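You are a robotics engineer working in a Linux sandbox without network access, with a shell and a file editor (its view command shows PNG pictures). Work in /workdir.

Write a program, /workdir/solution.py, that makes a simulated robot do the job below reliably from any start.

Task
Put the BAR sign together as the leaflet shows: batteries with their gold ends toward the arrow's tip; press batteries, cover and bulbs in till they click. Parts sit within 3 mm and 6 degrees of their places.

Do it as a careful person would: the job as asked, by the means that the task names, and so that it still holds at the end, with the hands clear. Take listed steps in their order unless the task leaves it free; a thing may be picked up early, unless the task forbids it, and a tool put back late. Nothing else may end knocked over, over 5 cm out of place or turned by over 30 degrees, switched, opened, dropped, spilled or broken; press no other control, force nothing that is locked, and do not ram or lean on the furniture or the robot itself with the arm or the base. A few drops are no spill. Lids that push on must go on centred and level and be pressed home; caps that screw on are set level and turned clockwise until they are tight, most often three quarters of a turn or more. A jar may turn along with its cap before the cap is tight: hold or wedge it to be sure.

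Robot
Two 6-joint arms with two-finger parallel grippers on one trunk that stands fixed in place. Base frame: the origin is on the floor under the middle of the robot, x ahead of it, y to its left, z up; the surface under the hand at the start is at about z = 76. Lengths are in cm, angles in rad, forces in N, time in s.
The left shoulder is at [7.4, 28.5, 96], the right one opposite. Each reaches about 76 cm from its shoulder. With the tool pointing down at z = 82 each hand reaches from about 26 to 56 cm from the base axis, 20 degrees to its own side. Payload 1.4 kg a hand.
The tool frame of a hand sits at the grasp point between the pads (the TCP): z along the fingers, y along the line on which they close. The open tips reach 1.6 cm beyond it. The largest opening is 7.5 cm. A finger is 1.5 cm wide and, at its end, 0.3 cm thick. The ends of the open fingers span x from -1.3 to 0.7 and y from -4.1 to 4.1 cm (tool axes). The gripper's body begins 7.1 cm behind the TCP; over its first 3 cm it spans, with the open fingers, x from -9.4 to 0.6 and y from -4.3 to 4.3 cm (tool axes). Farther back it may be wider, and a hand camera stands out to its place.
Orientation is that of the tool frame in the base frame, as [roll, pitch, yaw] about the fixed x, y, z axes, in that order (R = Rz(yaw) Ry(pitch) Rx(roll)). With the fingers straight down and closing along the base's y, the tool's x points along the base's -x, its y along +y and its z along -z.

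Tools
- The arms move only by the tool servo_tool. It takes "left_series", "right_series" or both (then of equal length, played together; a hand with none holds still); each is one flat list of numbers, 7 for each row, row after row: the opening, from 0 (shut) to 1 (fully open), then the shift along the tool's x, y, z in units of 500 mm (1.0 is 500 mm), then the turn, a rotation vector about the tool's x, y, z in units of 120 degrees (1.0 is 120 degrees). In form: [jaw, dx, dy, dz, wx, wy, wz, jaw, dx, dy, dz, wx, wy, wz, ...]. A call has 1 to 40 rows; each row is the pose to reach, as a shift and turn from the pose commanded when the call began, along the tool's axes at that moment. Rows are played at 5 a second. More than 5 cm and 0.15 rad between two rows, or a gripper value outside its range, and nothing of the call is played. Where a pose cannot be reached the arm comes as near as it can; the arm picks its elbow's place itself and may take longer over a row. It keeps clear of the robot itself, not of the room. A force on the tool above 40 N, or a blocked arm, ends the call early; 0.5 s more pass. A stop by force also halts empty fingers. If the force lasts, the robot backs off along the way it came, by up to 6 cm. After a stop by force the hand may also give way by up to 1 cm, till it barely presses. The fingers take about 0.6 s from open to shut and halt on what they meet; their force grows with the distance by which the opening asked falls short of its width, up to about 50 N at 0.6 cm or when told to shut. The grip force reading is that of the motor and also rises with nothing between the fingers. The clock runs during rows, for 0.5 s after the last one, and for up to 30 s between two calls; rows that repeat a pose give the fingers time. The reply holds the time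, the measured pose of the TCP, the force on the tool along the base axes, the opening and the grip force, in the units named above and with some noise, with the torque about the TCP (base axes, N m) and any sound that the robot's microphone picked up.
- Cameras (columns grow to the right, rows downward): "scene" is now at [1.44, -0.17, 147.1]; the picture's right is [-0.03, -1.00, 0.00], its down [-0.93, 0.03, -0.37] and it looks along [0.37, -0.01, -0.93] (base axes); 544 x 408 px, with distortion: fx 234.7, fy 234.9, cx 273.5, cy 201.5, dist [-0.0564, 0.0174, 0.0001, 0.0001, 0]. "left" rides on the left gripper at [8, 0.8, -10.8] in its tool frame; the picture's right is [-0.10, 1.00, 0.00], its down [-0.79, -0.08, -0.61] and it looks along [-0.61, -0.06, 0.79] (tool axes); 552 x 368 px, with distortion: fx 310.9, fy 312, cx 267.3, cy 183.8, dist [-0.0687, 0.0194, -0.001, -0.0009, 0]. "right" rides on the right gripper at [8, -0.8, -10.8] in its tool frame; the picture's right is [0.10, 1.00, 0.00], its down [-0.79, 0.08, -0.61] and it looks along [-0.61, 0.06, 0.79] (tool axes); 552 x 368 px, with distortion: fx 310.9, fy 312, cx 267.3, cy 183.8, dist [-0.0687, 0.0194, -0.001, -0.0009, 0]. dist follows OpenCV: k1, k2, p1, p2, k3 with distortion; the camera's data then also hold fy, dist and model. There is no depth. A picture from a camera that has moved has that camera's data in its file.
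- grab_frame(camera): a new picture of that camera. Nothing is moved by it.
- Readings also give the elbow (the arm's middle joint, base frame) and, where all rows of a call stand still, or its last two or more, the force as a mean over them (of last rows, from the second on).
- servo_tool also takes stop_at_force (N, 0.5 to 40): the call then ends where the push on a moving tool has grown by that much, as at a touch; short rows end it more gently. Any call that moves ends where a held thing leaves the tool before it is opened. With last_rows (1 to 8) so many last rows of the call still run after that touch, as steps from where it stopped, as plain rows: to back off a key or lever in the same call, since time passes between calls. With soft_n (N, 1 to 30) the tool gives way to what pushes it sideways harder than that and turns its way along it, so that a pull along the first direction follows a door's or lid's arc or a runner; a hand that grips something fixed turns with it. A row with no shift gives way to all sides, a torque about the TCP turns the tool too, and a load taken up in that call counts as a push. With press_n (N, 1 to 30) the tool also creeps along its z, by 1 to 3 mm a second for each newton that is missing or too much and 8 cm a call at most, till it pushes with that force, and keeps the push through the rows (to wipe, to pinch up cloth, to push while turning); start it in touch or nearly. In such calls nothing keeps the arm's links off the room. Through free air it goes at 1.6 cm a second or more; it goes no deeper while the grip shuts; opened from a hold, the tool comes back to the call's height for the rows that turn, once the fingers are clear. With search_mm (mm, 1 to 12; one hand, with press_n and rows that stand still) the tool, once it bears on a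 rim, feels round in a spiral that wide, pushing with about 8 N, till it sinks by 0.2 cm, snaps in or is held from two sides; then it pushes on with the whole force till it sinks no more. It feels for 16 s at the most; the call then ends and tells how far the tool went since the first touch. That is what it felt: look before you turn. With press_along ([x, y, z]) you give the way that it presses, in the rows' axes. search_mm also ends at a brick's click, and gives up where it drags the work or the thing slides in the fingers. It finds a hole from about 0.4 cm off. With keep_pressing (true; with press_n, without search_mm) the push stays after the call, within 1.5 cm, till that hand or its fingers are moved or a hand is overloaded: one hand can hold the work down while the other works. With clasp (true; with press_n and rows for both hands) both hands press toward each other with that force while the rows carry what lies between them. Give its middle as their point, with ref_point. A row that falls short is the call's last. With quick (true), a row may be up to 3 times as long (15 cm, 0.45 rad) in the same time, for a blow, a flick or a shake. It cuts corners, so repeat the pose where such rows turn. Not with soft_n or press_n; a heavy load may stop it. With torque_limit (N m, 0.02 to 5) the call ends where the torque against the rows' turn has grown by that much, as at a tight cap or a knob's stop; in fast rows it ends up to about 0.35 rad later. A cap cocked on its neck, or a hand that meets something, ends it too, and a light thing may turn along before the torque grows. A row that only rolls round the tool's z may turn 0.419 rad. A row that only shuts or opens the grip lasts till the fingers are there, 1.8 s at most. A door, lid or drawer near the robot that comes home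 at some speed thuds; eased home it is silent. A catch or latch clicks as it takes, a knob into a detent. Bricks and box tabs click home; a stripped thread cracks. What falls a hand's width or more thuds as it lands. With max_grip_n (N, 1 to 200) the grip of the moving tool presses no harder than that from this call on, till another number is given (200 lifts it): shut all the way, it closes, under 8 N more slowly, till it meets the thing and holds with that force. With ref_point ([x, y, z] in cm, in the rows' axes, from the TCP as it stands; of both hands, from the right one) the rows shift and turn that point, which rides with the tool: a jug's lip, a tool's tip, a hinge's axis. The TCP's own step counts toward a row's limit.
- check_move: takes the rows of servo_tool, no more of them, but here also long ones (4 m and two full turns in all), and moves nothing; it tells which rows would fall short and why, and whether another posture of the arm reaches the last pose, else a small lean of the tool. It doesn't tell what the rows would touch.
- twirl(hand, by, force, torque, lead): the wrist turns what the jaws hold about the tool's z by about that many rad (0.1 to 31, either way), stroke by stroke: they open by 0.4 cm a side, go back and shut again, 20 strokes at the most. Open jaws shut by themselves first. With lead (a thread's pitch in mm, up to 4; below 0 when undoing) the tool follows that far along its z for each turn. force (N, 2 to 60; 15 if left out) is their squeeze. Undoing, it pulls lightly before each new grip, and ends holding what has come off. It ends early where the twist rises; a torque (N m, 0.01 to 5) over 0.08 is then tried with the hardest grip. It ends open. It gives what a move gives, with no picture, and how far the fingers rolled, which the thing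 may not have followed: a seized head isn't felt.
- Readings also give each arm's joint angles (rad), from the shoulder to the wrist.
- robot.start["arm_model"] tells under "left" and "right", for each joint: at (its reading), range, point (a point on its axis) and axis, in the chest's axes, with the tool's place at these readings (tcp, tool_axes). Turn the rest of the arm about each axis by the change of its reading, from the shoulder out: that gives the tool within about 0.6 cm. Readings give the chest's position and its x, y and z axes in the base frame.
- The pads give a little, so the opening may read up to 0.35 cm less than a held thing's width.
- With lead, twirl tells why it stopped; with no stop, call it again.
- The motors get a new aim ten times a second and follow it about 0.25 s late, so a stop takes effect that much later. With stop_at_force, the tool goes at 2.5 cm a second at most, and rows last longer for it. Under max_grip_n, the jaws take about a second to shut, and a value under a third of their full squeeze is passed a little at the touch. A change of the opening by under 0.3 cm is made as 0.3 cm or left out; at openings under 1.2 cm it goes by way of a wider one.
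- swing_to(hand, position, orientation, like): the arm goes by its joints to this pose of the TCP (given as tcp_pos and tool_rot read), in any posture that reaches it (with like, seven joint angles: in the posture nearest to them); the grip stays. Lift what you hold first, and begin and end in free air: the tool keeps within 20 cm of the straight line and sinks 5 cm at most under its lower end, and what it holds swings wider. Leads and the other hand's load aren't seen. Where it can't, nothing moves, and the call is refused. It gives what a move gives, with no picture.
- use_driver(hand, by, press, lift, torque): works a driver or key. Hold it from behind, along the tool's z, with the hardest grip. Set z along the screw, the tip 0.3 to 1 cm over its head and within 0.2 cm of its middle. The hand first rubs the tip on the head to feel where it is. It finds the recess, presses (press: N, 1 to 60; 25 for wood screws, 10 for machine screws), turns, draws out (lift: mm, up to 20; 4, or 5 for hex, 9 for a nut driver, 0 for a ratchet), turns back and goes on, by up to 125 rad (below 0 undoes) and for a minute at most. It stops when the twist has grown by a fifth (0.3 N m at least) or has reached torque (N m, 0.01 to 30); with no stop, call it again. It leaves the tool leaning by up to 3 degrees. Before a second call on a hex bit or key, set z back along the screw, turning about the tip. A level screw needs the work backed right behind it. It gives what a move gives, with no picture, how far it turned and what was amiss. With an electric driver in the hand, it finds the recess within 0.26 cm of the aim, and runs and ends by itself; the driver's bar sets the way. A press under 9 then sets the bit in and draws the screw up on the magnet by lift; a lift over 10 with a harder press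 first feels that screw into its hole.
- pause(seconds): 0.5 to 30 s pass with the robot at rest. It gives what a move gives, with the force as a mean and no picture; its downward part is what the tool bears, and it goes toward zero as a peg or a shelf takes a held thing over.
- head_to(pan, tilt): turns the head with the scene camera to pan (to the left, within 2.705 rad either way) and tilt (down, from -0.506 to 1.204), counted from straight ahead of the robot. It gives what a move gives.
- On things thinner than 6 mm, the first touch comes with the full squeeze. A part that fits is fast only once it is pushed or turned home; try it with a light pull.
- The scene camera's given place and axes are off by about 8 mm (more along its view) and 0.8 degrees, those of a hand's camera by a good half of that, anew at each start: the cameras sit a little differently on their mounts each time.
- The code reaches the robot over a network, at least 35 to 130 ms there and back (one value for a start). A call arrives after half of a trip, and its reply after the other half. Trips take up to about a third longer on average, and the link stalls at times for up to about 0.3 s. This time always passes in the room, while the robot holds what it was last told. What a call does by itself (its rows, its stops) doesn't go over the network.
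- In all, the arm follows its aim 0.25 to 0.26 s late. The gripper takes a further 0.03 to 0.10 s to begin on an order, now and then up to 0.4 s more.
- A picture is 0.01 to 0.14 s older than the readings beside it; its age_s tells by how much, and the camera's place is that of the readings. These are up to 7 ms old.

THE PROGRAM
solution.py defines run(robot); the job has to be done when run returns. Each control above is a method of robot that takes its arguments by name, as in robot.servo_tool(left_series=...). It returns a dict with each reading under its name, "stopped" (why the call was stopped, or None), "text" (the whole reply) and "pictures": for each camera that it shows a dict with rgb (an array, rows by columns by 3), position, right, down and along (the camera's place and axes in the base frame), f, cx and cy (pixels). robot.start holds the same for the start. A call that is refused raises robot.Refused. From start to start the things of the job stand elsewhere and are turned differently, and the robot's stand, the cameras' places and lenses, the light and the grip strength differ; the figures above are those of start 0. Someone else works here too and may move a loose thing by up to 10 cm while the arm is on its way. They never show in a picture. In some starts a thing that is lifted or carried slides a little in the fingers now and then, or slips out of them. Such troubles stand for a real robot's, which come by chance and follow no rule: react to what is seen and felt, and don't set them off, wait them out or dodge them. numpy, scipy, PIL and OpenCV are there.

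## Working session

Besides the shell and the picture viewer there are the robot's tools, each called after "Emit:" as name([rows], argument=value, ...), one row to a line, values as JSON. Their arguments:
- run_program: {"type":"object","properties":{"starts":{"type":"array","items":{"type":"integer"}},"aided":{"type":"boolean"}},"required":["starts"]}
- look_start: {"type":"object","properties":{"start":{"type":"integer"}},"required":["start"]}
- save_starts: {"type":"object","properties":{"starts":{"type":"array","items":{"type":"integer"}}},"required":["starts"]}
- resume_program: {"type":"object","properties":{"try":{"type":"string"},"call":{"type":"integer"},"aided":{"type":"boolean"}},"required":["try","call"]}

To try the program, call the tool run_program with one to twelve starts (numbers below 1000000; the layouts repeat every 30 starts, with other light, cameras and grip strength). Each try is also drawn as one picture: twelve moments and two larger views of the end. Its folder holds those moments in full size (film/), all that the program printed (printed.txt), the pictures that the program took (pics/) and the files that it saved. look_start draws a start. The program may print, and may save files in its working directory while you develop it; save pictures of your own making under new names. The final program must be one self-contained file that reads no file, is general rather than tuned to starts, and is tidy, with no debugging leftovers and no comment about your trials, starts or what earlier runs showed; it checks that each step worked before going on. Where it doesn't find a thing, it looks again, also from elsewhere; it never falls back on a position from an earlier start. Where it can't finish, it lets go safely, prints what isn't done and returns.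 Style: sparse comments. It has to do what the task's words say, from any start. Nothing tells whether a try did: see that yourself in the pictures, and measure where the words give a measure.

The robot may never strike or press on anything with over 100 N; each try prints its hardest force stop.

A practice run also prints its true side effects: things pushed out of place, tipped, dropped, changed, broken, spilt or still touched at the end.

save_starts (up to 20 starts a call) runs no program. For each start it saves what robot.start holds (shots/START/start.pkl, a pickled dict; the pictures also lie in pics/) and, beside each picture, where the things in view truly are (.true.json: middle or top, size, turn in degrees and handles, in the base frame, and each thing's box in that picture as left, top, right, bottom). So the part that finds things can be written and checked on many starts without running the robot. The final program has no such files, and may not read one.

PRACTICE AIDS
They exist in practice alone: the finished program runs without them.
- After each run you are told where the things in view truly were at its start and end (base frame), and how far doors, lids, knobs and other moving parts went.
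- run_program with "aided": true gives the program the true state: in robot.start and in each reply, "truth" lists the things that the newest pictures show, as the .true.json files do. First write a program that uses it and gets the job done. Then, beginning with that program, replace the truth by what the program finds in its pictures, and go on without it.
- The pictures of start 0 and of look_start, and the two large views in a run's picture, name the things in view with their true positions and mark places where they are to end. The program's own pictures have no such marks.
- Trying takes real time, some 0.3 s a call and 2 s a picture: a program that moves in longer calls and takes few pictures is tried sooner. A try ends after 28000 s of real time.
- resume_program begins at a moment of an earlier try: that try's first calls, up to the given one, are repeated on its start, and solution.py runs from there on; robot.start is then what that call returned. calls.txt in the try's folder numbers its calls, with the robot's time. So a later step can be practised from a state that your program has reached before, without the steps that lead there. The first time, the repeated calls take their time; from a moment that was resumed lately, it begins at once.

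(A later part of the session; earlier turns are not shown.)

View /workdir/runs/068_start133/film.png

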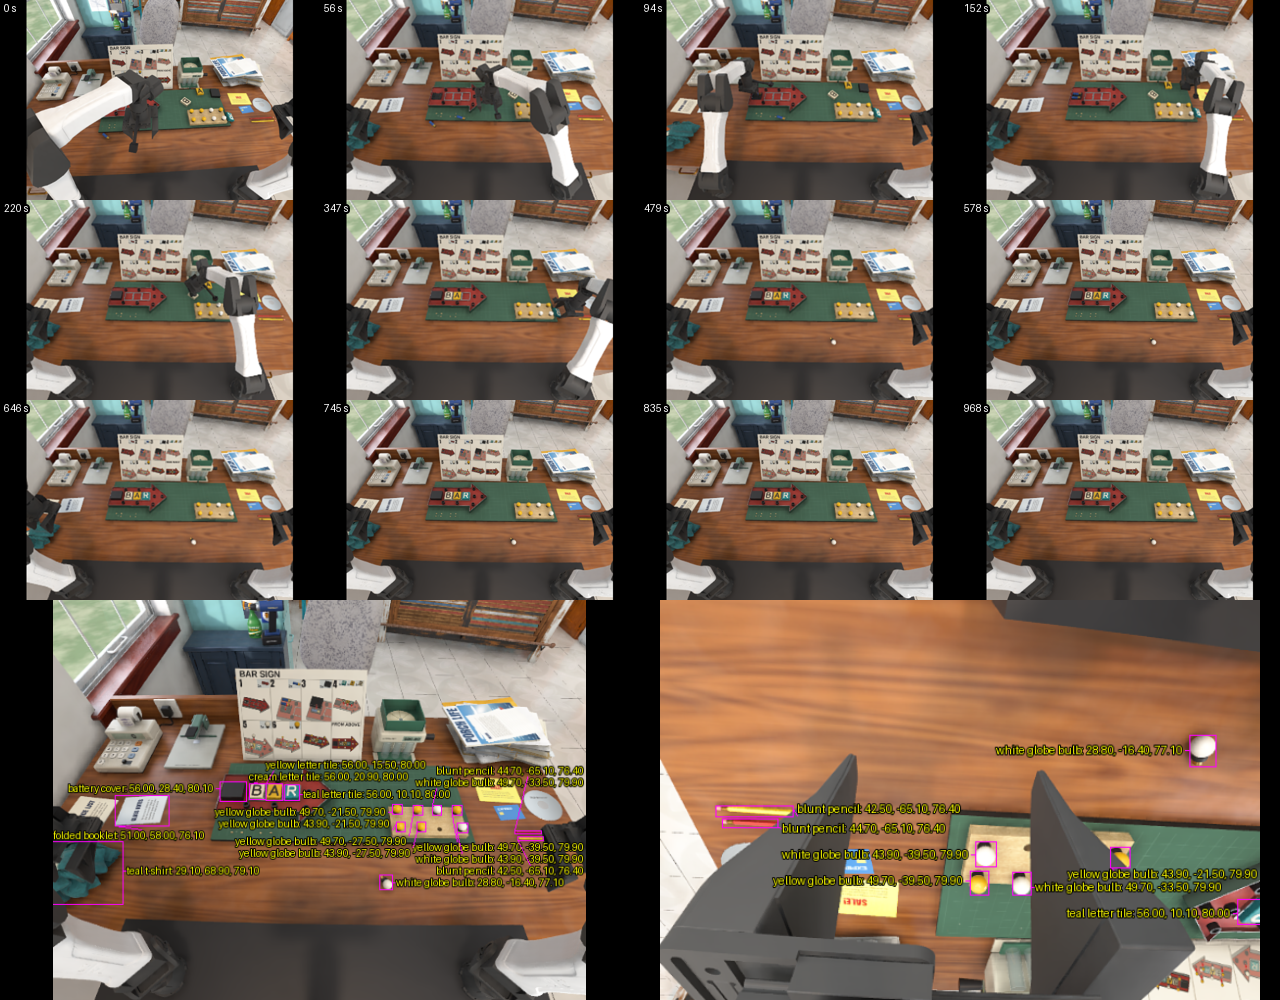

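View /workdir/runs/068_start134/film.png

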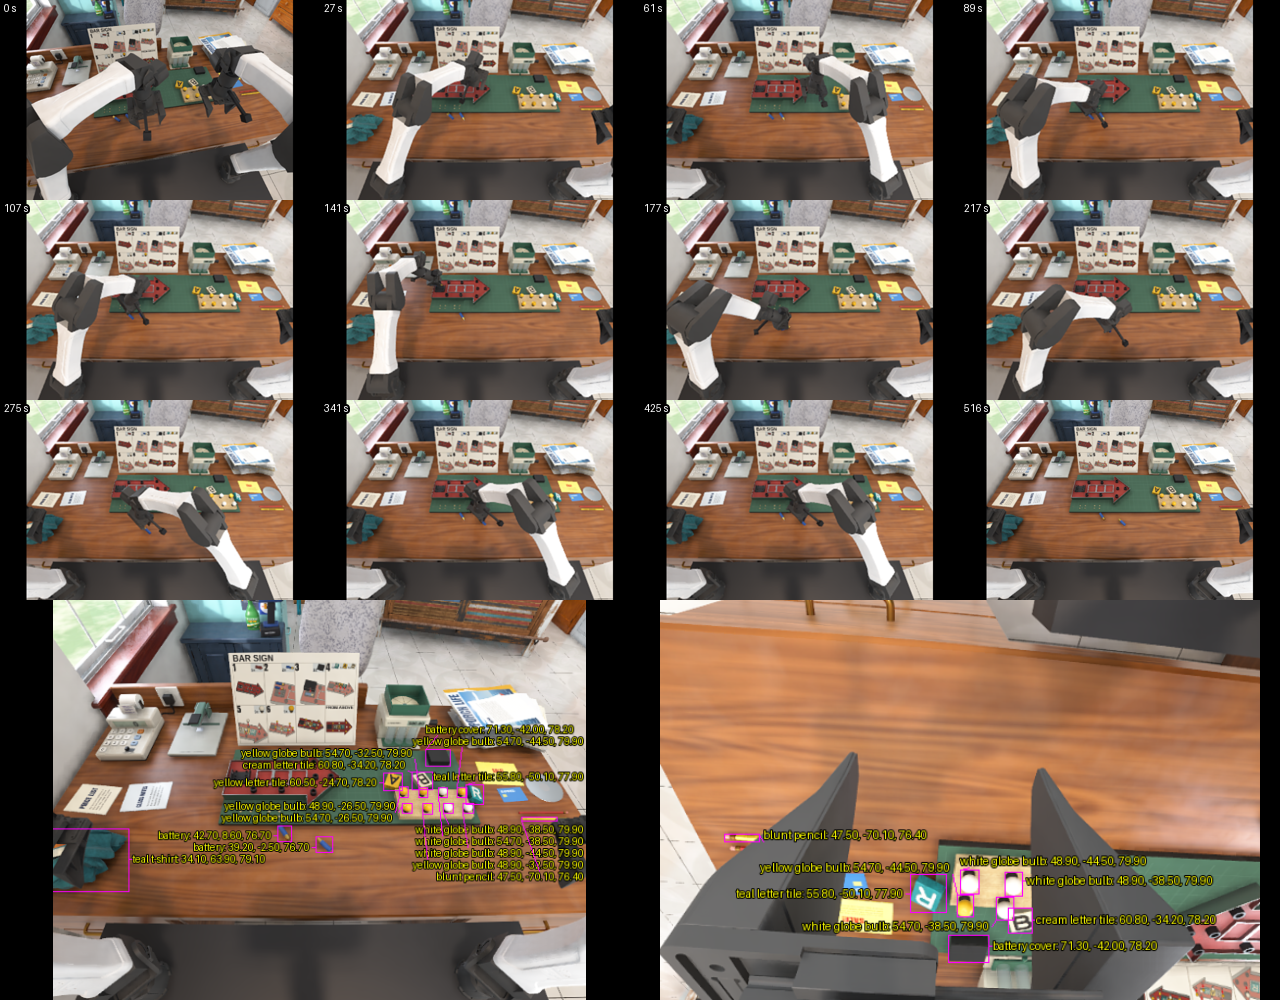

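```bash
cd /workdir; cat replay.py; cat tv.py; cat plist.py; cat dev.py | head -120; cat build.sh; ls runs/068_start133
```

```text
# python3 replay.py RUN START : feeds a plain run's recorded pictures through Dev (servo replies are synthesized)
import sys,json,os
exec(open(os.environ.get('LIB','/workdir/lib.py')).read()); exec(open('/workdir/dev.py').read())
from PIL import Image
run,start=sys.argv[1],sys.argv[2]
files=[f for f in sorted(glob.glob(f'/workdir/runs/{run}/pics/*.json')) if not os.path.basename(f).startswith('000') and 'true' not in f]
S0=pickle.load(open(f'/workdir/shots/{start}/start.pkl','rb'))
class Done(Exception): pass
def loadpic(f):
    d=json.load(open(f)); d['rgb']=np.asarray(Image.open(f[:-5]+'.png').convert('RGB')); return d
class Fake:
    class Refused(Exception): pass
    def __init__(s): s.start=S0; s.i=0; s.t=0; s.job=None; s.cmd={}; s.width={'left':7.5,'right':7.5}; s.span=2.5; s.snap=False
    def reply(s,side,T):
        arm=s.job.arms[side=='right']
        q=arm.inverse(T[None],None,False)[0][0]
        return {side+'_tcp_pos':T[:3,3].tolist(),side+'_tool_rot':Rotation.from_matrix(T[:3,:3]).as_euler('xyz').tolist(),side+'_joint angles':np.insert(q,2,0).tolist(),
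                side+'_width':s.width[side],side+'_contact_force':[0,0,0],'stopped':None,'text':'','t':s.t,'heard':'snap' if s.snap else None}
    def head_to(s,**k): return {'stopped':None}
    def swing_to(s,hand,position,orientation,like): return s.reply(hand,pose(position,Rotation.from_euler('xyz',orientation).as_matrix()))
    def servo_tool(s,**k):
        side=list(k)[0].split('_')[0]; row=np.array(k[side+'_series'][-7:]); arm=s.job.arms[side=='right']
        T=arm.command@motion(np.r_[row[4:]*120*DEG,row[1:4]*50])
        s.width[side]=row[0]*7.5 if row[0]>0 else s.span
        q=arm.inverse(T[None],arm.q,False)[0]-TRAIL*arm.way
        return s.reply(side,arm.chain(q)[0][0])
    def grab_frame(s,camera):
        if s.i>=len(files): raise Done
        f=files[s.i]; s.i+=1; n=int(os.path.basename(f)[:3])
        if camera not in f: print('MISMATCH',camera,f); raise Done
        d=loadpic(f); SPY.n=n
        if camera!='scene':
            arm=s.job.arms[camera=='right']; T=Picture(d).place@inv(MOUNT[camera])
            off=between(arm.read,T)
            if norm(off[3:])>0.45 or norm(off[:3])>0.04: print('   pic',n,'differs',off[3:],np.round(off[:3]/DEG,1))
            arm.note(s.reply(camera,T))
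        return {'pictures':{camera:d},'stopped':None}
class Re(Dev):
    def press(s): s.say('  pressed (assumed)'); return True
    def take(s,part,arm,hold,tool):
        FAKE.span=hold[1]-0.05; return super().take(part,arm,hold,tool)
    def spot(s,part,pic,within):
        if super().spot(part,pic,within): return True
        if sys._getframe(1).f_code.co_name=='set_down': return super().spot(part,pic,9)
        return False
    def descend(s,arm,tool,*a):
        try: return super().descend(arm,tool,*a)
        except Trouble as t: print('descend',t)
FAKE=Fake(); SPY=Spy(FAKE); T0=time.time()
job=Re(SPY); FAKE.job=job; JOB[:]=[job]
MOUNT={a.side:a.mount.copy() for a in job.arms}
os.makedirs(f'/workdir/runs/R{run}',exist_ok=True); os.chdir(f'/workdir/runs/R{run}')
try: job.assemble()
except Done: pass
finally: save('pics',PICS); save('states',STATES)
import sys,cv2,numpy as np,glob
run=sys.argv[1]; ims=[]
for k in sys.argv[2:]:
    f=glob.glob(f'/workdir/runs/{run}/pics/{int(k):03d}_*.png')[0]
    im=cv2.imread(f)
    if 'scene' not in f: im=np.ascontiguousarray(im[::-1,::-1])
    im=cv2.resize(im,(552,368)); cv2.putText(im,k,(4,18),0,.7,(0,255,255),2); ims.append(im)
while len(ims)%3 and len(ims)>3: ims.append(ims[0]*0)
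cv2.imwrite('v/a.png',np.vstack([np.hstack(ims[i:i+3]) for i in range(0,len(ims),3)]))
import json,glob,sys,numpy as np
run,a,b=sys.argv[1],int(sys.argv[2]),int(sys.argv[3])
for f in sorted(glob.glob(f'/workdir/runs/{run}/pics/*.json')):
    name=f.split('/')[-1][:-5]
    if 'true' in name: continue
    n=int(name.split('_')[0])
    if a<=n<=b:
        d=json.load(open(f)); p=np.array(d['position'])+13.4*np.array(d['along'])
        print(f"{n}{name.split('_')[1][0]}"+('' if 'scene' in name else '(%.0f,%.0f,%.0f)'%tuple(p)),end=' ')
print()

import pickle, sys, os, glob, time
np.set_printoptions(precision=2, suppress=True, linewidth=200)
class Spy:
    def __init__(s, robot, first=0):
        s.r, s.start, s.Refused, s.log, s.n, s.truth, s.loud, s.t = robot, robot.start, robot.Refused, [], first, robot.start.get('truth') or [], False, 0
    def __getattr__(s, name):
        f = getattr(s.r, name)
        def call(**kw):
            s.n += 1
            o = f(**kw)
            s.last = o; s.t = o.get('t', s.t)
            s.log.append((s.n, name, kw, {k: v for k, v in o.items() if k not in ('pictures', 'truth')}))
            if o.get('truth'): s.truth = o['truth']
            if name == 'grab_frame' and kw['camera'] == 'scene': PICS.append((s.n, 'scene', np.eye(4), 0, JOB[0].eye if JOB and JOB[0].eye is not None else np.eye(4), o))
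            if name != 'grab_frame' and (s.loud or o.get('stopped') or o.get('heard')):
                side = 'left' if 'left_series' in kw or kw.get('hand') == 'left' else 'right'
                print('   ', s.n, name[:5], side[0], len(kw.get(side + '_series', [])) // 7, {k: v for k, v in kw.items() if 'series' not in k and k not in ('like', 'position', 'orientation', 'press_along')} or '', np.array(o[side + '_tcp_pos']), 'F', np.array(o[side + '_contact_force']), 'w', o[side + '_width'], (o.get('stopped') or '').replace('; the commanded pose is now the measured one', ' [reset]'), o.get('heard') or '')
            return o
        return call
    def dump(s): pickle.dump(s.log, open('log.pkl', 'wb'))
    def find(s, part):
        name = {'battery': 'battery', 'cover': 'battery cover'}.get(part.name) or (part.colour + (' letter tile' if 'tile' in part.name else ' globe bulb'))
        T = [t for t in s.truth if t['name'] == name and 'centre' in t]
        if part.pose is not None: T.sort(key=lambda t: norm(np.array(t['centre']) - part.pose[:3, 3]))
        return T[0] if T else None
PICS, JOB = [], []
def brief(t): return '' if t is None else f"T{t['centre']} y{t['yaw']:.0f} t{t['tilt']}"
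def rel(A, T):
    d = between(A, T); return f'{d[3:]} {np.round(d[:3] / DEG, 1)}'
def show(T): return 'None' if T is None else f'{T[:3, 3]} y{heading(T[:3, 0]) / DEG:.0f} t{slant(T) / DEG:.0f}'
def tl(T): return f'{np.arccos(-T[2, 2]) / DEG:.0f}'
def save(name, obj): pickle.dump(obj, open(name + '.pkl', 'wb'))
def fs(f): return 'nofit' if not f else f'{f.count}/{f.share:.2f}'
_picture = Arm.picture
def _spy_picture(a, *args, **kw):
    pic = _picture(a, *args, **kw)
    if isinstance(a.robot, Spy):
        PICS.append((a.robot.n, a.side, a.tool, a.width, pic.place, a.robot.last))
        if JOB: STATES[a.robot.n] = pickle.dumps(state(JOB[0]))
    return pic
Arm.picture = _spy_picture
STATES = {}
def state(job):
    things = job.parts + [job.board, job.sign]
    def plain(v): return ('@arm', job.arms.index(v)) if isinstance(v, Arm) else ('@thing', things.index(v)) if isinstance(v, (Part, Board, Sign)) else v
    return dict(arms=[{k: v for k, v in a.__dict__.items() if k not in ('robot', 'reply')} for a in job.arms],
                things=[{k: plain(v) for k, v in t.__dict__.items() if k not in ('marks', 'holds', 'skewed', 'twisted', 'flanks', 'solid', 'fittings', 'floors', 'frames', 'parts')} for t in things],
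                job={k: plain(v) for k, v in job.__dict__.items() if k not in ('robot', 'arms', 'parts', 'board', 'sign')})
def revive(robot, st, cls=None):
    import types
    job = (cls or Dev)(types.SimpleNamespace(start=pickle.load(open('/workdir/shots/0/start.pkl', 'rb')))); job.robot = robot
    things = job.parts + [job.board, job.sign]
    def rich(v): return (job.arms if v[0] == '@arm' else things)[v[1]] if isinstance(v, tuple) and len(v) == 2 and isinstance(v[0], str) and v[0][:1] == '@' else v
    for a, d in zip(job.arms, st['arms']): a.__dict__.update(d); a.robot = robot
    for t, d in zip(things, st['things']): t.__dict__.update({k: rich(v) for k, v in d.items()})
    job.__dict__.update({k: rich(v) for k, v in st['job'].items()})
    if 'anchor' in job.__dict__: job.anchors = [job.anchor]
    return job
def resume(r, run, call):
    job = revive(r, pickle.loads(pickle.load(open(f'/workdir/runs/{run}/states.pkl', 'rb'))[call])); r.n = call; JOB[:] = [job]
    return job
class Dev(Job):
    def say(s, *a): print(getattr(s.robot, 'n', ''), *a)
    def tr(s, part): return brief(s.robot.find(part)) if isinstance(s.robot, Spy) else ''
    def survey(s, pic):
        new = [p for p in s.parts if p.pose is None]; first = len(new) == 14
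        super().survey(pic)
        s.say('board', show(s.board.pose), 'sign', show(s.sign.pose))
        for p in s.loose:
            if p in new and (not first or not len(p.homes) or p.pose is None): print('   ', p.name, show(p.pose), s.tr(p))
    def calibrate(s, arm):
        ok = super().calibrate(arm); s.say('calibrated', arm.side, len(arm.sightings)); return ok
    def fit_part(s, part, pic, near, within=3.0):
        f = super().fit_part(part, pic, near, within); s.say(' spot', part.name, fs(f), show(f.pose) if f else '', s.tr(part)); return f
    def plan(s, part, seat, *a, **k):
        w = super().plan(part, seat, *a, **k)
        s.say(' plan', part.name, w and f'{w[0]:.1f} {w[1].side} tilt {tl(w[3])} span {w[2][1]:.1f} direct {w[4]}'); return w
    def advance(s, name, seat):
        STATES[s.robot.n] = pickle.dumps(state(s))
        s.say('ADVANCE', name, seat[:2, 3], 't', round(s.robot.t), 'real', round(time.time() - T0)); return super().advance(name, seat)
    def fit_held(s, pic, *o, **k):
        g = s.grip; f = super().fit_held(pic, *o, **k); s.heldnote = f'held {fs(f)} d{rel(pose(g[:3, 3]), pose(s.grip[:3, 3], s.grip[:3, :3] @ g[:3, :3].T))} w{s.arm.width}'
        if sys._getframe(1).f_code.co_name != 'observe': s.say(' ', s.heldnote, 'at', s.grip[:3, 3])
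        return f
    def fit_target(s, *a, **k):
        f = super().fit_target(*a, **k); s.targetnote = fs(f); return f
    def observe(s, seat, **k):
        off = super().observe(seat, **k)
        s.say('  obs', off, np.round(rotvec((s.part.pose @ inv(s.place))[:3, :3]) / DEG, 1), 'sign', s.targetnote, s.heldnote, s.tr(s.part)); return off
    def press(s):
        ok = super().press(); s.say('  pressed', ok); return ok
    def set_down(s, seat=None):
        s.say(' set down', 'aside' * (seat is None)); return super().set_down(seat)
    def turn(s, part):
        s.say(' TURN', part.name); return super().turn(part)
    def free(s, part, *a):
        s.say(' FREE', part.name); return super().free(part, *a)
    def seated(s, part, *a):
        ok = super().seated(part, *a); s.say('  seated', ok, s.tr(part)); return ok
    def review(s):
        s.say(' REVIEW'); was = [p for p in s.parts if p.fitted]; super().review()
        pic = Picture(PICS[-1][5]['pictures']['scene']); pic.place = s.eye; STATES[s.robot.n] = pickle.dumps(state(s))
        s.say('AUDIT', np.array([climb(pic, p, p.pose, (0, 0, .015, .15, .15, .03))[0] if p.fitted else -1 for p in was]))
    def descend(s, arm, tool, *a):
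        try: return super().descend(arm, tool, *a)
        finally: s.say('  landed', (arm.tool - tool)[:3, 3])
_run = run
def run(robot):
    global T0
    T0 = time.time()
    spy = Spy(robot)
    out, sys.stdout = sys.stdout, open('out.txt', 'w', buffering=1)
    try: main(spy)
    except Exception:
        import traceback; traceback.print_exc(file=sys.stdout); print('EXC', traceback.format_exc()[-200:], file=out)
    finally: spy.dump(); save('pics', PICS); save('states', STATES); sys.stdout = out
def fresh(r):
    job = Dev(r); JOB[:] = [job]; return job
#!/bin/sh
cd /workdir; cat src/*.py > lib.py; cat lib.py "$@" > solution.py
calls.txt
film
film.png
pics
printed.txt
solution.py
```

```bash
cd /workdir && sed -i "s/if k not in ('robot', 'reply')/if k not in ('robot', 'reply', 'partner')/" dev.py && ls shots | tr '\n' ' '; cat x.py; echo; cat xr.py; echo; python3 plist.py 068_start133 225 400; python3 plist.py 068_start134 40 400
```

```text
0 1 10 101 104 105 11 12 124 125 13 14 15 16 17 18 19 2 24 25 26 28 3 4 5 59 6 7 8 9 def main(r):
    global Job
    def Job(robot):
        job = Dev(robot); JOB[:] = [job]; return job
    _run(r)

def main(r):
    job = resume(r, 'Q056_start59', 507)
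    for arm in job.arms:
        arm.note(r.start); arm.astray = True; arm.opening = FULL; arm.regain()
    job.install(*SEATS[-1]); job.review(); job.withdraw()

225r(46,-46,83) 230r(46,-46,83) 232r(34,3,81) 239r(35,3,83) 242l(35,2,83) 246l(35,2,83) 249l(56,10,86) 251l(56,10,83) 254l(56,10,82) 259l(55,10,86) 263r(43,-34,91) 265r(44,-34,85) 269r(44,-34,85) 271r(34,-13,82) 277r(35,-13,84) 281l(34,-14,83) 284s 286r(27,-16,87) 292s 294r(27,-17,87) 300s 302r(26,-17,88) 311s 313r(26,-17,88) 322s 324r(26,-17,88) 333s 335r(26,-17,88) 343s 345r(26,-17,88) 350s 352r(26,-17,88) 360s 362r(27,-17,88) 369s 371r(26,-17,88) 376s 378r(27,-17,88) 383s 385r(27,-17,88) 392s 394r(26,-17,88) 399s 
43l(42,16,86) 45l(42,10,86) 48l(43,15,82) 55s 57l(42,17,86) 60l(42,10,86) 63l(43,15,82) 65l(43,16,81) 71l(43,16,81) 75l(62,23,84) 77l(62,24,83) 79l(62,24,83) 83l(62,24,82) 88l(62,24,84) 90l(62,24,83) 93l(62,24,82) 96l(62,24,82) 102l(62,24,84) 104l(62,24,82) 107l(62,24,82) 113l(62,25,84) 115l(62,25,82) 118l(62,25,82) 124l(62,24,84) 128l(36,6,78) 134l(37,6,81) 137s 139l(33,8,87) 141l(42,10,86) 144l(36,5,80) 148l(35,6,81) 151l(35,6,80) 157l(35,6,82) 159l(36,6,82) 164l(35,6,82) 166l(35,6,80) 173l(35,6,82) 175l(35,6,82) 179l(36,6,82) 181l(35,6,79) 188l(35,6,83) 192r(34,6,82) 196r(34,5,82) 198r(39,-3,80) 205r(39,-3,82) 207r(39,-3,82) 211r(40,-3,82) 213r(39,-3,80) 220r(39,-3,82) 222r(40,-3,82) 226r(40,-3,82) 228r(40,-3,80) 235r(39,-3,82) 237r(39,-3,82) 241r(39,-2,82) 243r(40,-3,80) 250r(39,-3,82) 252r(40,-3,82) 256r(40,-3,82) 258r(39,-3,80) 265r(39,-3,82) 267r(39,-3,82) 271r(39,-3,82) 273r(39,-3,80) 280r(39,-3,82) 282r(40,-3,82) 286r(40,-3,82) 288r(39,-3,80) 294r(39,-3,82) 297r(39,-3,82) 301r(39,-3,82) 303r(39,-3,80) 309r(39,-3,82) 311r(39,-3,82) 316r(39,-3,82) 318r(39,-3,80) 324r(39,-3,83) 326r(39,-3,82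) 330r(39,-3,82) 332r(39,-3,80) 339r(39,-3,82) 341r(39,-3,82) 346r(40,-3,81) 348r(40,-3,80) 355r(39,-3,82) 357r(39,-3,82) 361r(39,-3,81) 363r(39,-3,80) 369r(39,-3,82) 371r(40,-3,82) 376r(39,-3,82) 378r(39,-3,80) 384r(39,-3,82) 
```

Emit:
save_starts(starts=[133,134])

```text
shots/133: start.pkl, pics/000_scene.true.json, pics/000_right.true.json, pics/000_left.true.json
shots/134: start.pkl, pics/000_scene.true.json, pics/000_right.true.json, pics/000_left.true.json
```

```bash
cd /workdir && sed -n 1262,1560p solution.py
```

```text
            starts = [T for _, T in search(pic, target, poses, [0.03] * 3 + [0.6] * 3, 5, 1.2)]
        spread = [0.05] * 3 + [2] * 3 if rough else [0.02] * 3 + [0.7] * 3
        fits = (Fit(pic, target.pose, target.edges, spread, reaches, self.screens(target), arm.tool, start, target.screen)
                for start in starts for reaches in ([7, 5, 3, 2], [13, 9, 5, 3, 2], [24, 18, 14, 10, 7, 4, 2, 2]))
        return best_fit(fits, 0.72 if rough else 0.66, 50 if rough else 28, 0.85)

    def calibrate(self, arm):
        """Learns an arm's errors from several views of the sign and the board."""
        self.use(arm)
        for name, place, azimuth, tilt, roll in VIEWS[arm.side]:
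            target = getattr(self, name)
            turns = [hand_turn(azimuth * DEG, (tilt + more) * DEG, roll * DEG) for more in range(0, 31, 5)]
            goal = arm.first_reached([pose(apply(target.pose, place), turn) for turn in turns])
            if goal is not None:
                arm.travel(goal, self.boxes())
                if not arm.measured:
                    arm.measure_mount()
                pic = arm.picture()
                fit = (arm.sightings and self.fit_target(target, arm, pic)) or self.fit_target(target, arm, pic, rough=True)
                if fit:
                    arm.learn(target.pose @ inv(fit.pose) @ arm.tool, fit.info)
        return len(arm.sightings) >= 3

    def settled(self, part, places):
        """The poses in which a part can lie at these places: level, and tipped over a step where there is one."""
        ground, hull = self.ground(*self.loose), part.hull
        poses = np.array([pose(p) for p in places]).reshape(-1, 1, 4, 4) @ np.array(part.rests)
        poses = poses.reshape(-1, 4, 4)
        poses = poses[part.tips | (poses[:, 2, 2] < 0.9) | (poses[:, 2, 3] < TABLE + BOARD_HEIGHT + part.half[2] + 0.1)]
        found = [poses, self.board.pose @ part.homes]
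        for some in np.array_split(poses, len(poses) // 500 + 1) if part.tips else []:
            tipped = some[np.ptp(ground(some[:, None, :3, 3] + hull @ some[:, :3, :3].transpose(0, 2, 1)), axis=1) > 0.5]
            turns = np.array(TILTS) @ tipped[:, None, :3, :3]
            P = hull @ turns.swapaxes(2, 3)
            heights = (ground(P + tipped[:, None, None, :3, 3]) - P[..., 2]).max(2)
            rows, lowest = np.arange(len(tipped)), heights.argmin(1)
            tipped[:, :3, :3], tipped[:, 2, 3] = turns[rows, lowest], heights[rows, lowest]
            found.append(tipped)
        return np.concatenate(found)

    def vacant(self, part, pic, poses):
        """Whether each pose is clear of the other parts, and not in line with a like part that is already fitted."""
        P, eye = poses[..., :3, 3], pic.place[:3, 3]
        clear = clearance(P, self.solids(part, self.board, self.sign)) > 0.3
        for other in self.parts:
            if other.fitted and other.name == part.name:
                clear &= norm(np.cross(other.pose[:3, 3] - eye, unit(P - eye))) > 1.7
        return clear

    def hunt(self, part, pic, near=None, within=3.0):
        """Poses at which the picture seems to show such a part, with their likeness, best first."""
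        if near is None:
            P = apply(self.board.pose, grid(np.arange(-54, 54, 0.8), np.arange(-34, 23, 0.8), [0]))
            if part.colour == 'black':
                P = P[norm(apply(inv(self.sign.pose), P) - HOLDER * X) > 3]
            for mirage in itertools.chain(*part.mirages):
                P = P[norm(P[:, :2] - mirage[:2, 3]) > 2.5]
        else:
            P = near[:3, 3] + grid(*[np.arange(-within, within + 0.1, 0.5)] * 2, [0])
        P[:, 2] = self.ground(*self.loose)(P)
        column = P[:, None] + np.linspace(0.6, 2 * part.half[2], 5)[:, None] * Z
        shown = sample(pic.colour(part.colour) * pic.free, pic.pixels(column)).max(1) > 0.3
        poses = self.settled(part, P[shown & (apply(inv(pic.place), P)[:, 2] > 4)])
        if near is not None:
            poses = np.concatenate([poses[norm(poses[:, :2, 3] - near[:2, 3]) < 1.5 * within], [near]])
        spread = np.multiply(part.spread, (0.6, 0.6, 0.8, 0.9, 0.9, 0.4) if part.tips else (0, 0, 5, 1, 1, near is not None))
        found = search(pic, part, poses[self.vacant(part, pic, poses)], spread, 8)
        return [item for item in found if self.vacant(part, pic, item[1])]

    def fit_part(self, part, pic, near, within=3.0):
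        """Fits a loose part that lies about at the given pose. A part that was seen well keeps its turn if the picture allows."""
        screens, ground, reaches = self.screens(part), self.ground(*self.loose), [7, 5, 3, 2, 2]
        centred = climb(pic, part, near, (0, 0, 0, 0.4, 0.4, 0.3))[1]
        steady = []
        if part.sure and isinstance(part, Slab):
            spread = np.multiply(part.spread, (0.15, 0.15, 0.15, 1, 1, 1))
            for guess, first in itertools.product((centred, near), ([], [14, 10])):
                steady.append(Fit(pic, guess, part.edges, spread, first + reaches, screens))
                steady[-1].score += 35
                if steady[-1].count >= 30 and steady[-1].share > 0.88:
                    return steady[-1]
        guesses = [near, centred] + [guess for _, guess in self.hunt(part, pic, near, within)]
        resting = []
        for fit in steady + [Fit(pic, guess, part.edges, part.spread, reaches, screens) for guess in guesses]:
            hull, match = apply(fit.pose, part.hull), likeness(pic, part, fit.pose[None])[0]
            toppled = 30 * min(bend(fit.pose[:3, 2], near[:3, 2]), 1.3) if part.sure else 8 * slant(fit.pose)
            fit.score += 150 * match - toppled * (not part.tips)
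            afloat = (hull[:, 2] - ground(hull)).min() > 0.8 + 0.6 * part.sure
            if match > 0.5 and not afloat and fit.pose[2, 3] > ground(fit.pose[:3, 3]) - 1.5:
                resting += [fit] * int(self.vacant(part, pic, fit.pose))
        fit = best_fit(resting, 0.62, 14)
        if fit and part.lost:
            fit.pose = part.sided(pic, fit.pose, near)
        return fit


# ---------------------------------------------------------------- choosing grips

NEVER, HOVER = 1e3, 3.5 * Z


class Planner(Room):
    """Chooses arms, holds and stopping places. Costs are sums of small risks; NEVER marks what cannot be done."""
    shunned = ()

    def costs(self, arm, tools, openings, boxes, spare):
        """The cost of standing at each tool pose, from the arm's stretch and the hand's nearness to the boxes."""
        shape, tools = tools.shape[:-2], tools.reshape(-1, 4, 4)
        openings, cost = np.broadcast_to(openings, shape).ravel(), np.full(len(tools), NEVER)
        wrists = tools[:, :3, 3] - 20 * tools[:, :3, 2]
        live = np.flatnonzero((norm((wrists - arm.base)[:, :2]) < 57) & (tools[:, 2, 2] < -0.3))
        if len(live):
            margin = arm.inverse(shifted(tools[live], HOVER))[1]
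            live, margin = live[margin > spare], margin[margin > spare]
            cost[live] = 20 * np.maximum(0.55 - margin, 0) ** 2 + 6 * np.exp(-margin / 0.06)
        for opening in np.unique(openings[live]):
            mine, balls = live[openings[live] == opening], hand_points(opening)
            P = balls[:, :3] @ tools[mine, :3, :3].transpose(0, 2, 1) + tools[mine, None, :3, 3]
            radius = np.broadcast_to(balls[:, 3] + 0.5 * (balls[:, 3] > 0), P.shape[:2])
            owner = np.broadcast_to(np.arange(len(mine))[:, None], P.shape[:2])
            P, radius, owner = P.reshape(-1, 3), radius.ravel(), owner.ravel()
            order = np.argsort(P[:, 2] - radius)
            P, radius, owner = P[order], radius[order], owner[order]
            bottom = P[:, 2] - radius
            for B, half in boxes:
                low = np.searchsorted(bottom, B[2, 3] + np.abs(B[2, :3]) @ half + 1)
                gaps, near = np.full(len(mine), 9.0), clearance(P[:low], [(B, half)], 4.2) - radius[:low]
                np.minimum.at(gaps, owner[:low][near < 1], near[near < 1])
                cost[mine] += np.where(gaps > 0.04, 5 * np.exp(-np.maximum(gaps, 0) / 0.2), NEVER)
        for failed in self.shunned:
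            cost += 5 * np.exp(-np.square((tools - failed)[:, :3] * (4, 4, 4, 0.7)).sum((1, 2)))
        return cost.reshape(shape)

    def least(self, arm, places, turns, extra, holds, room, boxes, spare=0.015):
        """For each place and hold, the least cost over the turns of the part, and the tool pose that gives it."""
        tools = places[:, None, None] @ np.array(turns)[None, None] @ np.array([hold[0] for hold in holds])[None, :, None]
        openings = np.minimum(np.round(np.array([[hold[1] + room] for hold in holds]) * 4) / 4, FULL)
        cost = self.costs(arm, tools, openings, boxes, spare) + extra
        best = cost.argmin(2)
        i, j = np.indices(best.shape)
        return cost[i, j, best], tools[i, j, best]

    def grasps(self, arm, part, holds, boxes, extra=0):
        """Cost and tool pose of picking the part up, for each hold. If it seems to lie too low, so does all around it."""
        lowest = min(apply(part.pose, part.hull), key=lambda point: point[2])
        sunk = self.ground(*self.loose)(lowest) - lowest[2]
        boxes = carried(pose(-sunk * Z), boxes) if 0 < sunk < 0.7 else boxes
        extra = part.awkwardness(part.twins) + extra
        cost, tools = self.least(arm, part.pose[None], part.twins, extra, holds, part.room, boxes)
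        return cost[0], tools[0]

    def way_in(self, part, arm, tool):
        """The way down to a grip: upright in the fingers' plane or, where that grazes something, slanting from behind."""
        upright = Z - tool[2, 1] * tool[:3, 1]
        slanting = 0.4 * upright + 0.6 * tool[:3, 2] / tool[2, 2]
        gaps = [arm.gaps(np.array([shifted(tool, height * way) for height in (1, 2, 3)]), self.boxes(part), arm.width).min()
                for way in (upright, slanting)]
        return slanting if gaps[0] < min(0.9, gaps[1] - 0.3) else upright

    def seatings(self, arm, part, seat, holds):
        """Cost and tool pose of putting the part in its seat, for each hold. A hold not yet taken needs more margin."""
        room, spare = (0.1, 0.06) if len(arm.load) else (0.6, 0.14)
        cost, tools = self.least(arm, (self.sign.pose @ seat)[None], part.twins, part.awkwardness(part.twins), holds, room,
                                 self.boxes(part), spare)
        return cost[0] + (bend(tools[0, :, :3, 2], -Z) / (28 * DEG)) ** 4, tools[0]

    def stops(self, part, stances, aside=False):
        """Free, level places where the part can be set down, in each stance: between the arms, or aside."""
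        columns = np.arange(18, 43, 4) if aside else np.arange(-16, 13, 4)
        places = apply(self.board.pose, grid(columns, (-31, -26, -21, -10, -5), [0]))
        ground, ring = self.ground(part), grid(*[np.linspace(-1, 1, 9) * (norm(part.half[:2]) + 1.2)] * 2, [0])
        under = ground(places[:, None] + ring)
        places[:, 2] = under.max(1)
        places = places[(np.ptp(under, axis=1) < 0.05) & (under.max(1) < TABLE + BOARD_HEIGHT + 0.1) & (places[:, 0] > 32)]
        return np.array([shifted(stance, p) for p in places for stance in stances]).reshape(-1, 4, 4)

    def onward(self, part, seat, stops):
        """What it costs to pick the part up at each stop and seat it."""
        total, holds, boxes = np.full(len(stops), NEVER), part.holds, self.boxes(part)
        turns = [twin for twin in part.twins if twin[2, 2] > 0.9999]
        for arm in self.arms:
            cost = self.seatings(arm, part, seat, holds)[0] + [hold[2] for hold in holds]
            best = [i for i in np.argsort(cost)[:4] if cost[i] < NEVER]
            if best:
                picking = self.least(arm, stops, turns, 0, [holds[i] for i in best], part.room, boxes)[0]
                total = np.minimum(total, (picking + cost[best]).min(1))
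            if part.fallen:
                slope = max(hold[0][2, 2] for hold in holds)
                righting = [hold for hold in holds if hold[0][2, 2] > slope - 0.01]
                total = np.minimum(total, 20 + self.least(arm, stops, turns, 0, righting, part.room, boxes)[0].min(1))
        return np.minimum(total, 25 + 0.2 * norm(stops[:, :2, 3] - (38, 0)) + 20 * (1 - stops[:, 2, 2]))

    def set_downs(self, arm, part, stops, hold):
        """Cost and tool pose of setting the part down at each stop. It may be let go leaning, but little on its edge."""
        places = stops[:, None] @ np.array([pose(R=rot(hold[0][:3, 1] * lean)) for lean in part.leans])
        lowest = (places[:, :, 2, :3] @ part.hull.T).min(2)
        places[:, :, 2, 3] += lowest[:, :1] - lowest
        turns = [twin for twin in part.twins if twin[2, 2] > 0.9999]
        cost, tools = self.least(arm, places.reshape(-1, 4, 4), turns, 0, [hold], part.room, self.boxes(part))
        toppling = np.outer(np.abs(stops[:, 2, 2]) < 0.5, np.abs(part.leans) > 0.25)
        cost = cost.reshape(toppling.shape) + 30 * np.square(part.leans) + NEVER * toppling
        return cost.min(1), tools.reshape(places.shape)[np.arange(len(stops)), cost.argmin(1)]

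    def pickups(self, part, *ignored):
        """Ways to pick the part up, as (cost, arm, hold, tool pose), cheapest first."""
        holds, boxes, ways = part.holds + part.skewed, self.boxes(part, *ignored), []
        for arm in self.arms:
            grasps = zip(holds, *self.grasps(arm, part, holds, boxes))
            ways += [(cost + hold[2], arm, hold, tool) for hold, cost, tool in grasps if cost < NEVER]
        return sorted(ways, key=lambda way: way[0])

    def plan(self, part, seat):
        """The best way to pick the part up, followed by whether it is then seated or only handed on."""
        pickups, stops, ways, sides = self.pickups(part), self.stops(part, part.stances), [], {}
        for arm in self.arms:
            mine = [way for way in pickups if way[1] is arm][:600]
            if mine and part.ready:
                seating = self.seatings(arm, part, seat, [way[2] for way in mine])[0]
                ways += [(way[0] + cost, *way[1:], True) for way, cost in zip(mine, seating)]
        if pickups and len(stops) and min((way[0] for way in ways), default=NEVER) > part.relay:
            onward = self.onward(part, seat, stops)
            for way in pickups:
                closing, pointing = way[2][0][:3, 1:3].T
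                sides.setdefault((way[1], *np.round(closing / 1.5), *np.round(3 * pointing * part.fallen)), []).append(way)
            ways += [(cost + part.relay + (self.set_downs(arm, part, stops, hold)[0] + onward).min(), arm, hold, tool, False)
                     for side in sides.values() for cost, arm, hold, tool in side[:2]]
        best = min(ways, key=lambda way: way[0], default=None)
        return best if best and best[0] < NEVER else None

    def blockers(self, part):
        """The fewest loose parts that keep the hand from a good grip on this one."""
        others = [other for other in self.loose if other is not part and other.pose is not None]
        choices = []
        for cost, arm, hold, tool in self.pickups(part, *others)[:150]:
            opening = min(hold[1] + part.room, FULL)
            near = [other for other in others if arm.gaps(tool[None], carried(other.pose, other.solid), opening)[0] < 0.8]
            choices.append((cost + 3 * len(near), near))
        return min(choices, key=lambda choice: choice[0], default=(0, []))[1]

    @staticmethod
    def stretch(arm, T):
        """How hard a slab is to reach at this pose: its distance, and more if it does not face the arm."""
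        out = T[:3, 3] - arm.base
        return norm(out[:2]) + 3 * abs((heading(T[:3, 0]) - heading(out) + np.pi / 4) % (np.pi / 2) - np.pi / 4)

    def nudge(self, arm, part):
        """A sideways push that turns and draws a slab toward the arm: the shut hand's pose before it, and its shift."""
        centre, out, options = part.pose[:3, 3], unit((part.pose[:3, 3] - arm.base) * (1, 1, 0)), []
        hands = grid(heading(out) + np.arange(-2, 3) * 0.26, (0.35, 0.55, 0.75, 0.9, 1.05), (-np.pi / 2, 0, np.pi / 2), (1, 1.5))
        for side, end, veer in itertools.product(range(4), (-1, -0.5, 0, 0.5, 1), (-0.45, 0, 0.45)):
            face = part.pose @ level((0, 0, 0), side * np.pi / 2)
            spot = apply(face, (-part.half[side % 2], end * (part.half[1 - side % 2] - 1.0), 0))
            inward = unit(face[:3, 0] * (1, 1, 0))
            push, lever = 1.8 * rot(Z * veer) @ inward, np.cross(Z, spot - centre) / 2.7
            slide = np.linalg.solve(np.eye(3) + np.outer(lever, lever), push)
            after = pose(centre + slide, rot(Z * (lever @ slide) / 2.7) @ part.pose[:3, :3])
            gain = self.stretch(arm, part.pose) - self.stretch(arm, after) - max(slide @ out, 0)
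            for way, tilt, roll, gap in hands if gain > 0.15 else []:
                turn = hand_turn(way, tilt, roll)
                start = pose(spot - gap * inward - turn @ (0.2, 0, 1.3), turn)
                options.append((start, push + (gap - 0.45) * inward, tilt ** 2 + gap - 8 * gain))
        if not options:
            return None, None
        starts, shifts, cost = (np.array(column) for column in zip(*options))
        ends = np.array([shifted(T, shift) for T, shift in zip(starts, shifts)])
        cost += self.costs(arm, starts, 0, self.boxes(), 0.05) + self.costs(arm, ends, 0, self.boxes(part), 0.05)
        return (starts[cost.argmin()], shifts[cost.argmin()]) if cost.min() < NEVER / 2 else (None, None)

# ---------------------------------------------------------------- the job

class Job(Planner):
    """While a part is held, grip is its pose in the tool's frame."""
    arm = part = grip = anchors = width = place = None

    def prepare(self):
        for arm in self.arms:
            arm.measure_mount()
        pic = self.find_board()
        self.find_sign(pic)
        self.survey(pic)
        for arm in self.arms:
            if not (self.calibrate(arm) or self.calibrate(arm)):
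                raise Trouble(f'the {arm.side} hand does not see the sign')

    # -------- finding parts

    def sightings(self, part, pic):
        homes = self.board.pose @ part.homes
        homes = homes[self.vacant(part, pic, homes)]
        for _, T in search(pic, part, homes, (0, 0, 0, 0.3, 0.3, 0), 8):
            yield homes[norm(homes[:, :3, 3] - T[:3, 3]).argmin()]
        yield from (T for _, T in self.hunt(part, pic))

    def survey(self, pic):
        for part in self.parts[::-1]:
            if part.pose is None:
                part.pose = next(self.sightings(part, pic), None)

    def view(self, place, back, side=1):
```

```bash
cd /workdir && sed -n 1560,1828p solution.py
```

```text
    def view(self, place, back, side=1):
        """A picture of a place from the nearer hand. Far out, the hand rolls so that its camera still looks from above."""
        for arm in sorted(self.arms, key=lambda arm: norm(arm.base - place)):
            way, roll = heading(place - arm.base), side * arm.outward * 1.3
            turns = [hand_turn(way, tilt * DEG, roll * (tilt > 25)) for tilt in range(10, 56, 5)]
            goal = arm.first_reached([pose(place, turn) @ pose(-back * Z) for turn in turns])
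            if goal is not None:
                self.use(arm)
                arm.travel(goal, self.boxes())
                return arm.picture()
        return None

    def adopt(self, part, fit):
        part.sure = bool(fit)
        if fit:
            part.pose = part.tidy(fit.pose)
            part.lost, part.mirages = part.fallen, ()
        return part.sure

    def spot(self, part, pic, within):
        return self.adopt(part, self.fit_part(part, pic, part.pose, within))

    def inspect(self, part):
        pictures = ((self.view(part.pose[:3, 3], back, side), within) for back, side, within in ((10, 1, 3.5), (15, -1, 8)))
        fits = (self.fit_part(part, pic, part.pose, within) for pic, within in pictures if pic)
        return self.adopt(part, best_fit(filter(None, fits), 0.66, 14, 0.85))

    def locate(self, part):
        """Makes sure of a part's pose; looks for it all over the table if it is not where it was."""
        if part.sure or part.pose is not None and self.inspect(part):
            return
        part.pose = None
        places = list(self.sightings(part, self.scene()))[:4]
        for part.pose in places:
            if self.inspect(part):
                return
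        part.pose, part.lost, part.mirages = None, True, (*part.mirages[-2:], places)
        raise Trouble(f'the {part.name} is not in sight')

    def review(self):
        """Looks over the table and the sign for things that are no longer where they were."""
        pic = self.scene()
        self.find_sign(pic)
        covered = any(part.fitted and part.name == 'cover' for part in self.parts)
        for part in self.parts:
            part.sure = False
            if part.pose is None or covered and part.name == 'battery':
                continue
            if climb(pic, part, part.pose, np.array([0, 0, 0.05, 0.5, 0.5, 0.1]) * (0.3 if part.fitted else 1))[0] < 0.55:
                part.pose = part.seat = None
        self.survey(pic)

    # -------- taking and holding

    def hover(self, part, arm, tool, opening):
        """Sees the part from above a tool pose, and moves that pose along with it."""
        self.use(arm)
        arm.travel(shifted(tool, HOVER), self.boxes(), opening)
        before = part.pose
        if not self.spot(part, arm.picture(), 1.5):
            self.shunned += (tool,)
            raise Trouble(f'the {part.name} is not where it was')
        now = min((part.pose @ twin for twin in part.twins), key=lambda T: norm(between(before, T)))
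        return (now @ inv(before) if isinstance(part, Slab) else pose(now[:3, 3] - before[:3, 3])) @ tool

    def approach(self, part, arm, hold, tool):
        """Hovers over the part until the hand is in line with it; changes the hold if the planned one turns out poor."""
        for _ in range(4):
            aimed, moved = tool, self.hover(part, arm, tool, min(hold[1] + part.room, FULL))
            swerves = [norm(between(moved, part.pose @ twin @ hold[0])[:3]) for twin in part.twins]
            (cost,), (tool,) = self.grasps(arm, part, [hold], self.boxes(part), swerves)
            if cost > 12:
                ways = [way for way in self.pickups(part) if way[1] is arm]
                if not ways:
                    return None, None
                _, _, hold, tool = min(ways, key=lambda way: way[0] + 3 * norm(between(moved, way[3]) * (6, 6, 6, 1, 1, 1)))
            if norm(between(aimed, tool) * (6, 6, 6, 1, 1, 1)) < 1:
                break
        return hold, tool

    def descend(self, arm, tool, up=Z):
        """Goes down to a tool pose. A leaning hand that rubs on something eases back a little."""
        self.shunned += (tool,)
        arm.straight(*(shifted(tool, height * up) for height in (2.8, 0.5, 0.25, 0)), step=0.8)
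        high = arm.tool[2, 3] - tool[2, 3]
        if high > 0.15:
            arm.straight(shifted(tool, -min(high, 0.4) * Z - 0.5 * (high > 0.45) * tool[:3, 2] * (1, 1, 0)))
        if arm.tool[2, 3] > tool[2, 3] + 0.45:
            raise Trouble('a finger met something')

    def take(self, part, arm, hold, tool):
        """Picks the part up; False if, seen from close by, it offers no grip."""
        hold, tool = self.approach(part, arm, hold, tool)
        if hold is None:
            return False
        self.descend(arm, tool, self.way_in(part, arm, tool))
        seen = inv(arm.tool) @ part.pose
        arm.grip(0)
        if not 0.7 * hold[1] < arm.width < hold[1] + 0.8:
            raise Trouble(f'the {part.name} was missed')
        self.arm, self.part, self.width, part.sure, arm.heard = arm, part, arm.width, False, ''
        self.grip = part.pinched(seen)
        self.anchors = [self.grip]
        arm.load = apply(self.grip, part.hull)
        arm.rise(3.5)
        self.fit_held(arm.picture(), pose(self.grip[:3, 3], seen[:3, :3]))
        self.anchors, self.shunned = [self.grip], self.shunned[:-1]
        return True

    def holding(self):
        return self.part is not None and self.arm.width > 0.6 * self.width

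    def fit_held(self, pic, *others, low=False):
        """Measures how the part sits in the fingers. The anchors, grips trusted before, fill in what the picture can't tell."""
        arm, part, tool = self.arm, self.part, self.arm.tool
        if not self.holding():
            raise Trouble(f'the {part.name} slipped out')
        screens = self.screens(part) + carried(self.sign.pose, self.sign.frames)
        blind = low and isinstance(part, Bulb)  # the socket's outlines would be taken for the stem's

        def fits(grips, play):
            for grip, reaches in itertools.product(grips, ([4, 3, 2, 2], [10, 7, 4, 3, 2, 2])):
                fit = Fit(pic, tool @ grip, part.globe if blind else part.edges, play, reaches, screens, tool @ pose(grip[:3, 3]))
                fit.grip = part.unspun(inv(tool) @ fit.pose, self.grip)
                if blind:
                    fit.grip[:3, :3] = self.grip[:3, :3]
                fit.slip = min(norm(between(anchor, fit.grip) * (2, 2, 2, 1, 1, 1)) for anchor in self.anchors)
                fit.score -= 8 * fit.slip
                if clearance(PADS, carried(fit.grip, part.solid)).min() < 0:
                    yield fit

        known = [*self.anchors, *others, *(self.anchors[0] @ roll for roll in part.rolls if not blind)]
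        fit = best_fit(fits(known, part.play * (1 if others else 0.5)), 0.66, 10, 0.8)
        if not fit or fit.slip > 0.4:
            steps = grid([0], np.arange(-3, 4) * 0.15, [0], np.arange(-3, 4) * 0.4, [0], np.arange(-3, 4) * 0.4)
            middle = pose(self.grip[:3, 3])
            poses = tool @ middle @ np.array([motion(d) for d in steps]) @ inv(middle) @ self.grip
            grips = [inv(tool) @ T for _, T in search(pic, part, poses, [0.06] * 3 + [0.2] * 3, 4, 0.5)]
            fit = best_fit(fits(known + grips, part.play * 1.3), 0.55, 0)
        if fit and fit.count >= 10:
            self.grip, self.width = fit.grip, arm.width
            self.anchors = [fit.grip] * int(fit.slip > (0.4 if low else 0.2)) + self.anchors
        part.pose = tool @ self.grip
        arm.load = apply(self.grip, part.hull)
        return fit

    def carry(self, place):
        self.part.pose = None
        self.arm.travel(place @ inv(self.grip), self.boxes())

    def glide(self, place, *heights, step=2.5):
        self.arm.straight(*(shifted(place, height * Z) @ inv(self.grip) for height in heights), step=step)

    def drop_grip(self):
        self.part.pose, self.arm.load = self.arm.tool @ self.grip, np.zeros((0, 3))
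        self.arm = self.part = self.grip = None

    def release(self):
        arm = self.arm
        arm.push(-Z)
        arm.grip(self.width + self.part.room / 2)
        self.drop_grip()
        arm.rise(4)
        arm.grip(FULL)
        return arm.picture()

    def set_down(self, seat=None):
        """Puts the held part where it can best be taken to its seat from, or else aside; at worst, leaning as it is held."""
        arm, part = self.arm, self.part
        if not self.sign.sure:
            self.find_sign(self.scene())
        part.pose = arm.tool @ self.grip
        choices = part.stances, part.lying([pose(R=part.pose[:3, :3])])
        for stances, lift, aside in itertools.product(choices, (0, 0.35, 0.8), (seat is None, seat is not None)):
            stops = self.stops(part, stances, aside)
            cost, tools = self.set_downs(arm, part, shifted(stops, lift * Z), (inv(self.grip), self.width))
            if len(stops) and cost.min() < NEVER:
                break
        else:
            raise Trouble(f'there is no place for the {part.name}')
        place = tools[(cost if seat is None else cost + self.onward(part, seat, stops)).argmin()] @ self.grip
        righting = not part.ready
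        self.carry(shifted(place, 2 * Z))
        if not righting:  # on edge, a slab's shaded face misleads the camera
            self.fit_held(arm.picture())
        self.glide(place, 1.2, -0.35, step=0.25)
        self.spot(part, self.release(), 2.0)

    # -------- making room

    def turn(self, part):
        """Nudges a slab that lies too far out to be gripped as it is turned."""
        arm = min(self.arms, key=lambda arm: norm(arm.base - part.pose[:3, 3]))
        tool, shift = self.nudge(arm, part) if isinstance(part, Slab) and abs(part.pose[2, 2]) > 0.7 else (None, None)
        if tool is None:
            return False
        tool = self.hover(part, arm, tool, 0)
        self.descend(arm, tool)
        part.sure = False
        arm.straight(shifted(tool, shift), step=0.25)
        arm.straight(shifted(tool, 0.6 * shift))
        arm.rise(4)
        self.shunned = self.shunned[:-1]
        return True

    def free(self, part, *freeing):
        """Makes a part easier to grip by setting aside what is in the way, or by turning it."""
        blockers = [other for other in self.blockers(part) if other not in freeing]
        if not blockers and self.turn(part):
            return
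        apart = {other: norm(other.pose[:3, 3] - part.pose[:3, 3])
                 for other in self.loose if other.pose is not None and other not in (part, *freeing)}
        for other in blockers or [other for other in sorted(apart, key=apart.get) if apart[other] < 15]:
            self.locate(other)
            ways = self.pickups(other)
            if ways and self.take(other, *ways[0][1:]):
                return self.set_down()
            return self.free(other, part, *freeing)
        raise Trouble(f'the {part.name} cannot be gripped')

    # -------- seating

    def suited(self, seat):
        """The cost of seating the part as it is held, and the seat turned to suit that grip."""
        (cost,), (tool,) = self.seatings(self.arm, self.part, seat, [(inv(self.grip), self.width)])
        return cost, inv(self.sign.pose) @ tool @ self.grip

    def observe(self, seat, low=True):
        """Looks at the held part and the sign in one picture; returns the part's offset from the seat."""
        pic = self.arm.picture()
        self.fit_held(pic, low=low)
        fit = self.fit_target(self.sign, self.arm, pic)
        if not fit and not low:
            fit = self.fit_target(self.sign, self.arm, pic, rough=True)
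            self.sign.sure = bool(fit)
            if not fit:
                raise Trouble('the sign is not where it was')
        if fit:
            self.move_sign(fit.pose)
            self.place = fit.pose @ seat
        return self.part.pose[:3, 3] - self.place[:3, 3]

    def poise(self, seat):
        """Holds the part well above its seat, where its grip is seen best. Returns the seat, turned anew after a slip."""
        for _ in range(3):
            before = self.grip
            self.carry(shifted(self.sign.pose @ seat, HOVER))
            self.observe(seat, low=False)
            if norm(between(before, self.grip)[:3]) < 4 * DEG:
                return seat
            cost, seat = self.suited(seat)
            if cost > NEVER / 2:
                break
        raise Trouble(f'the {self.part.name} has turned in the fingers')

    def line_up(self, seat, aside):
        """Brings the held part to just over its seat, looking after each move."""
        for _ in range(4):
            rough = norm((self.part.pose - self.place)[:2, 3]) > 0.6
            self.glide(shifted(self.place, aside), self.part.entry + 1.6, self.part.entry + (1.3 if rough else 0.6))
            if norm((self.observe(seat) - aside)[:2]) < 0.27 and not rough:
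                break

    def regrip(self, lift):
        """Lets the held part settle where it is, and takes it a little higher up."""
        arm = self.arm
        for _ in range(2):
            arm.push(-Z)
        arm.grip(self.width + 0.5)
```

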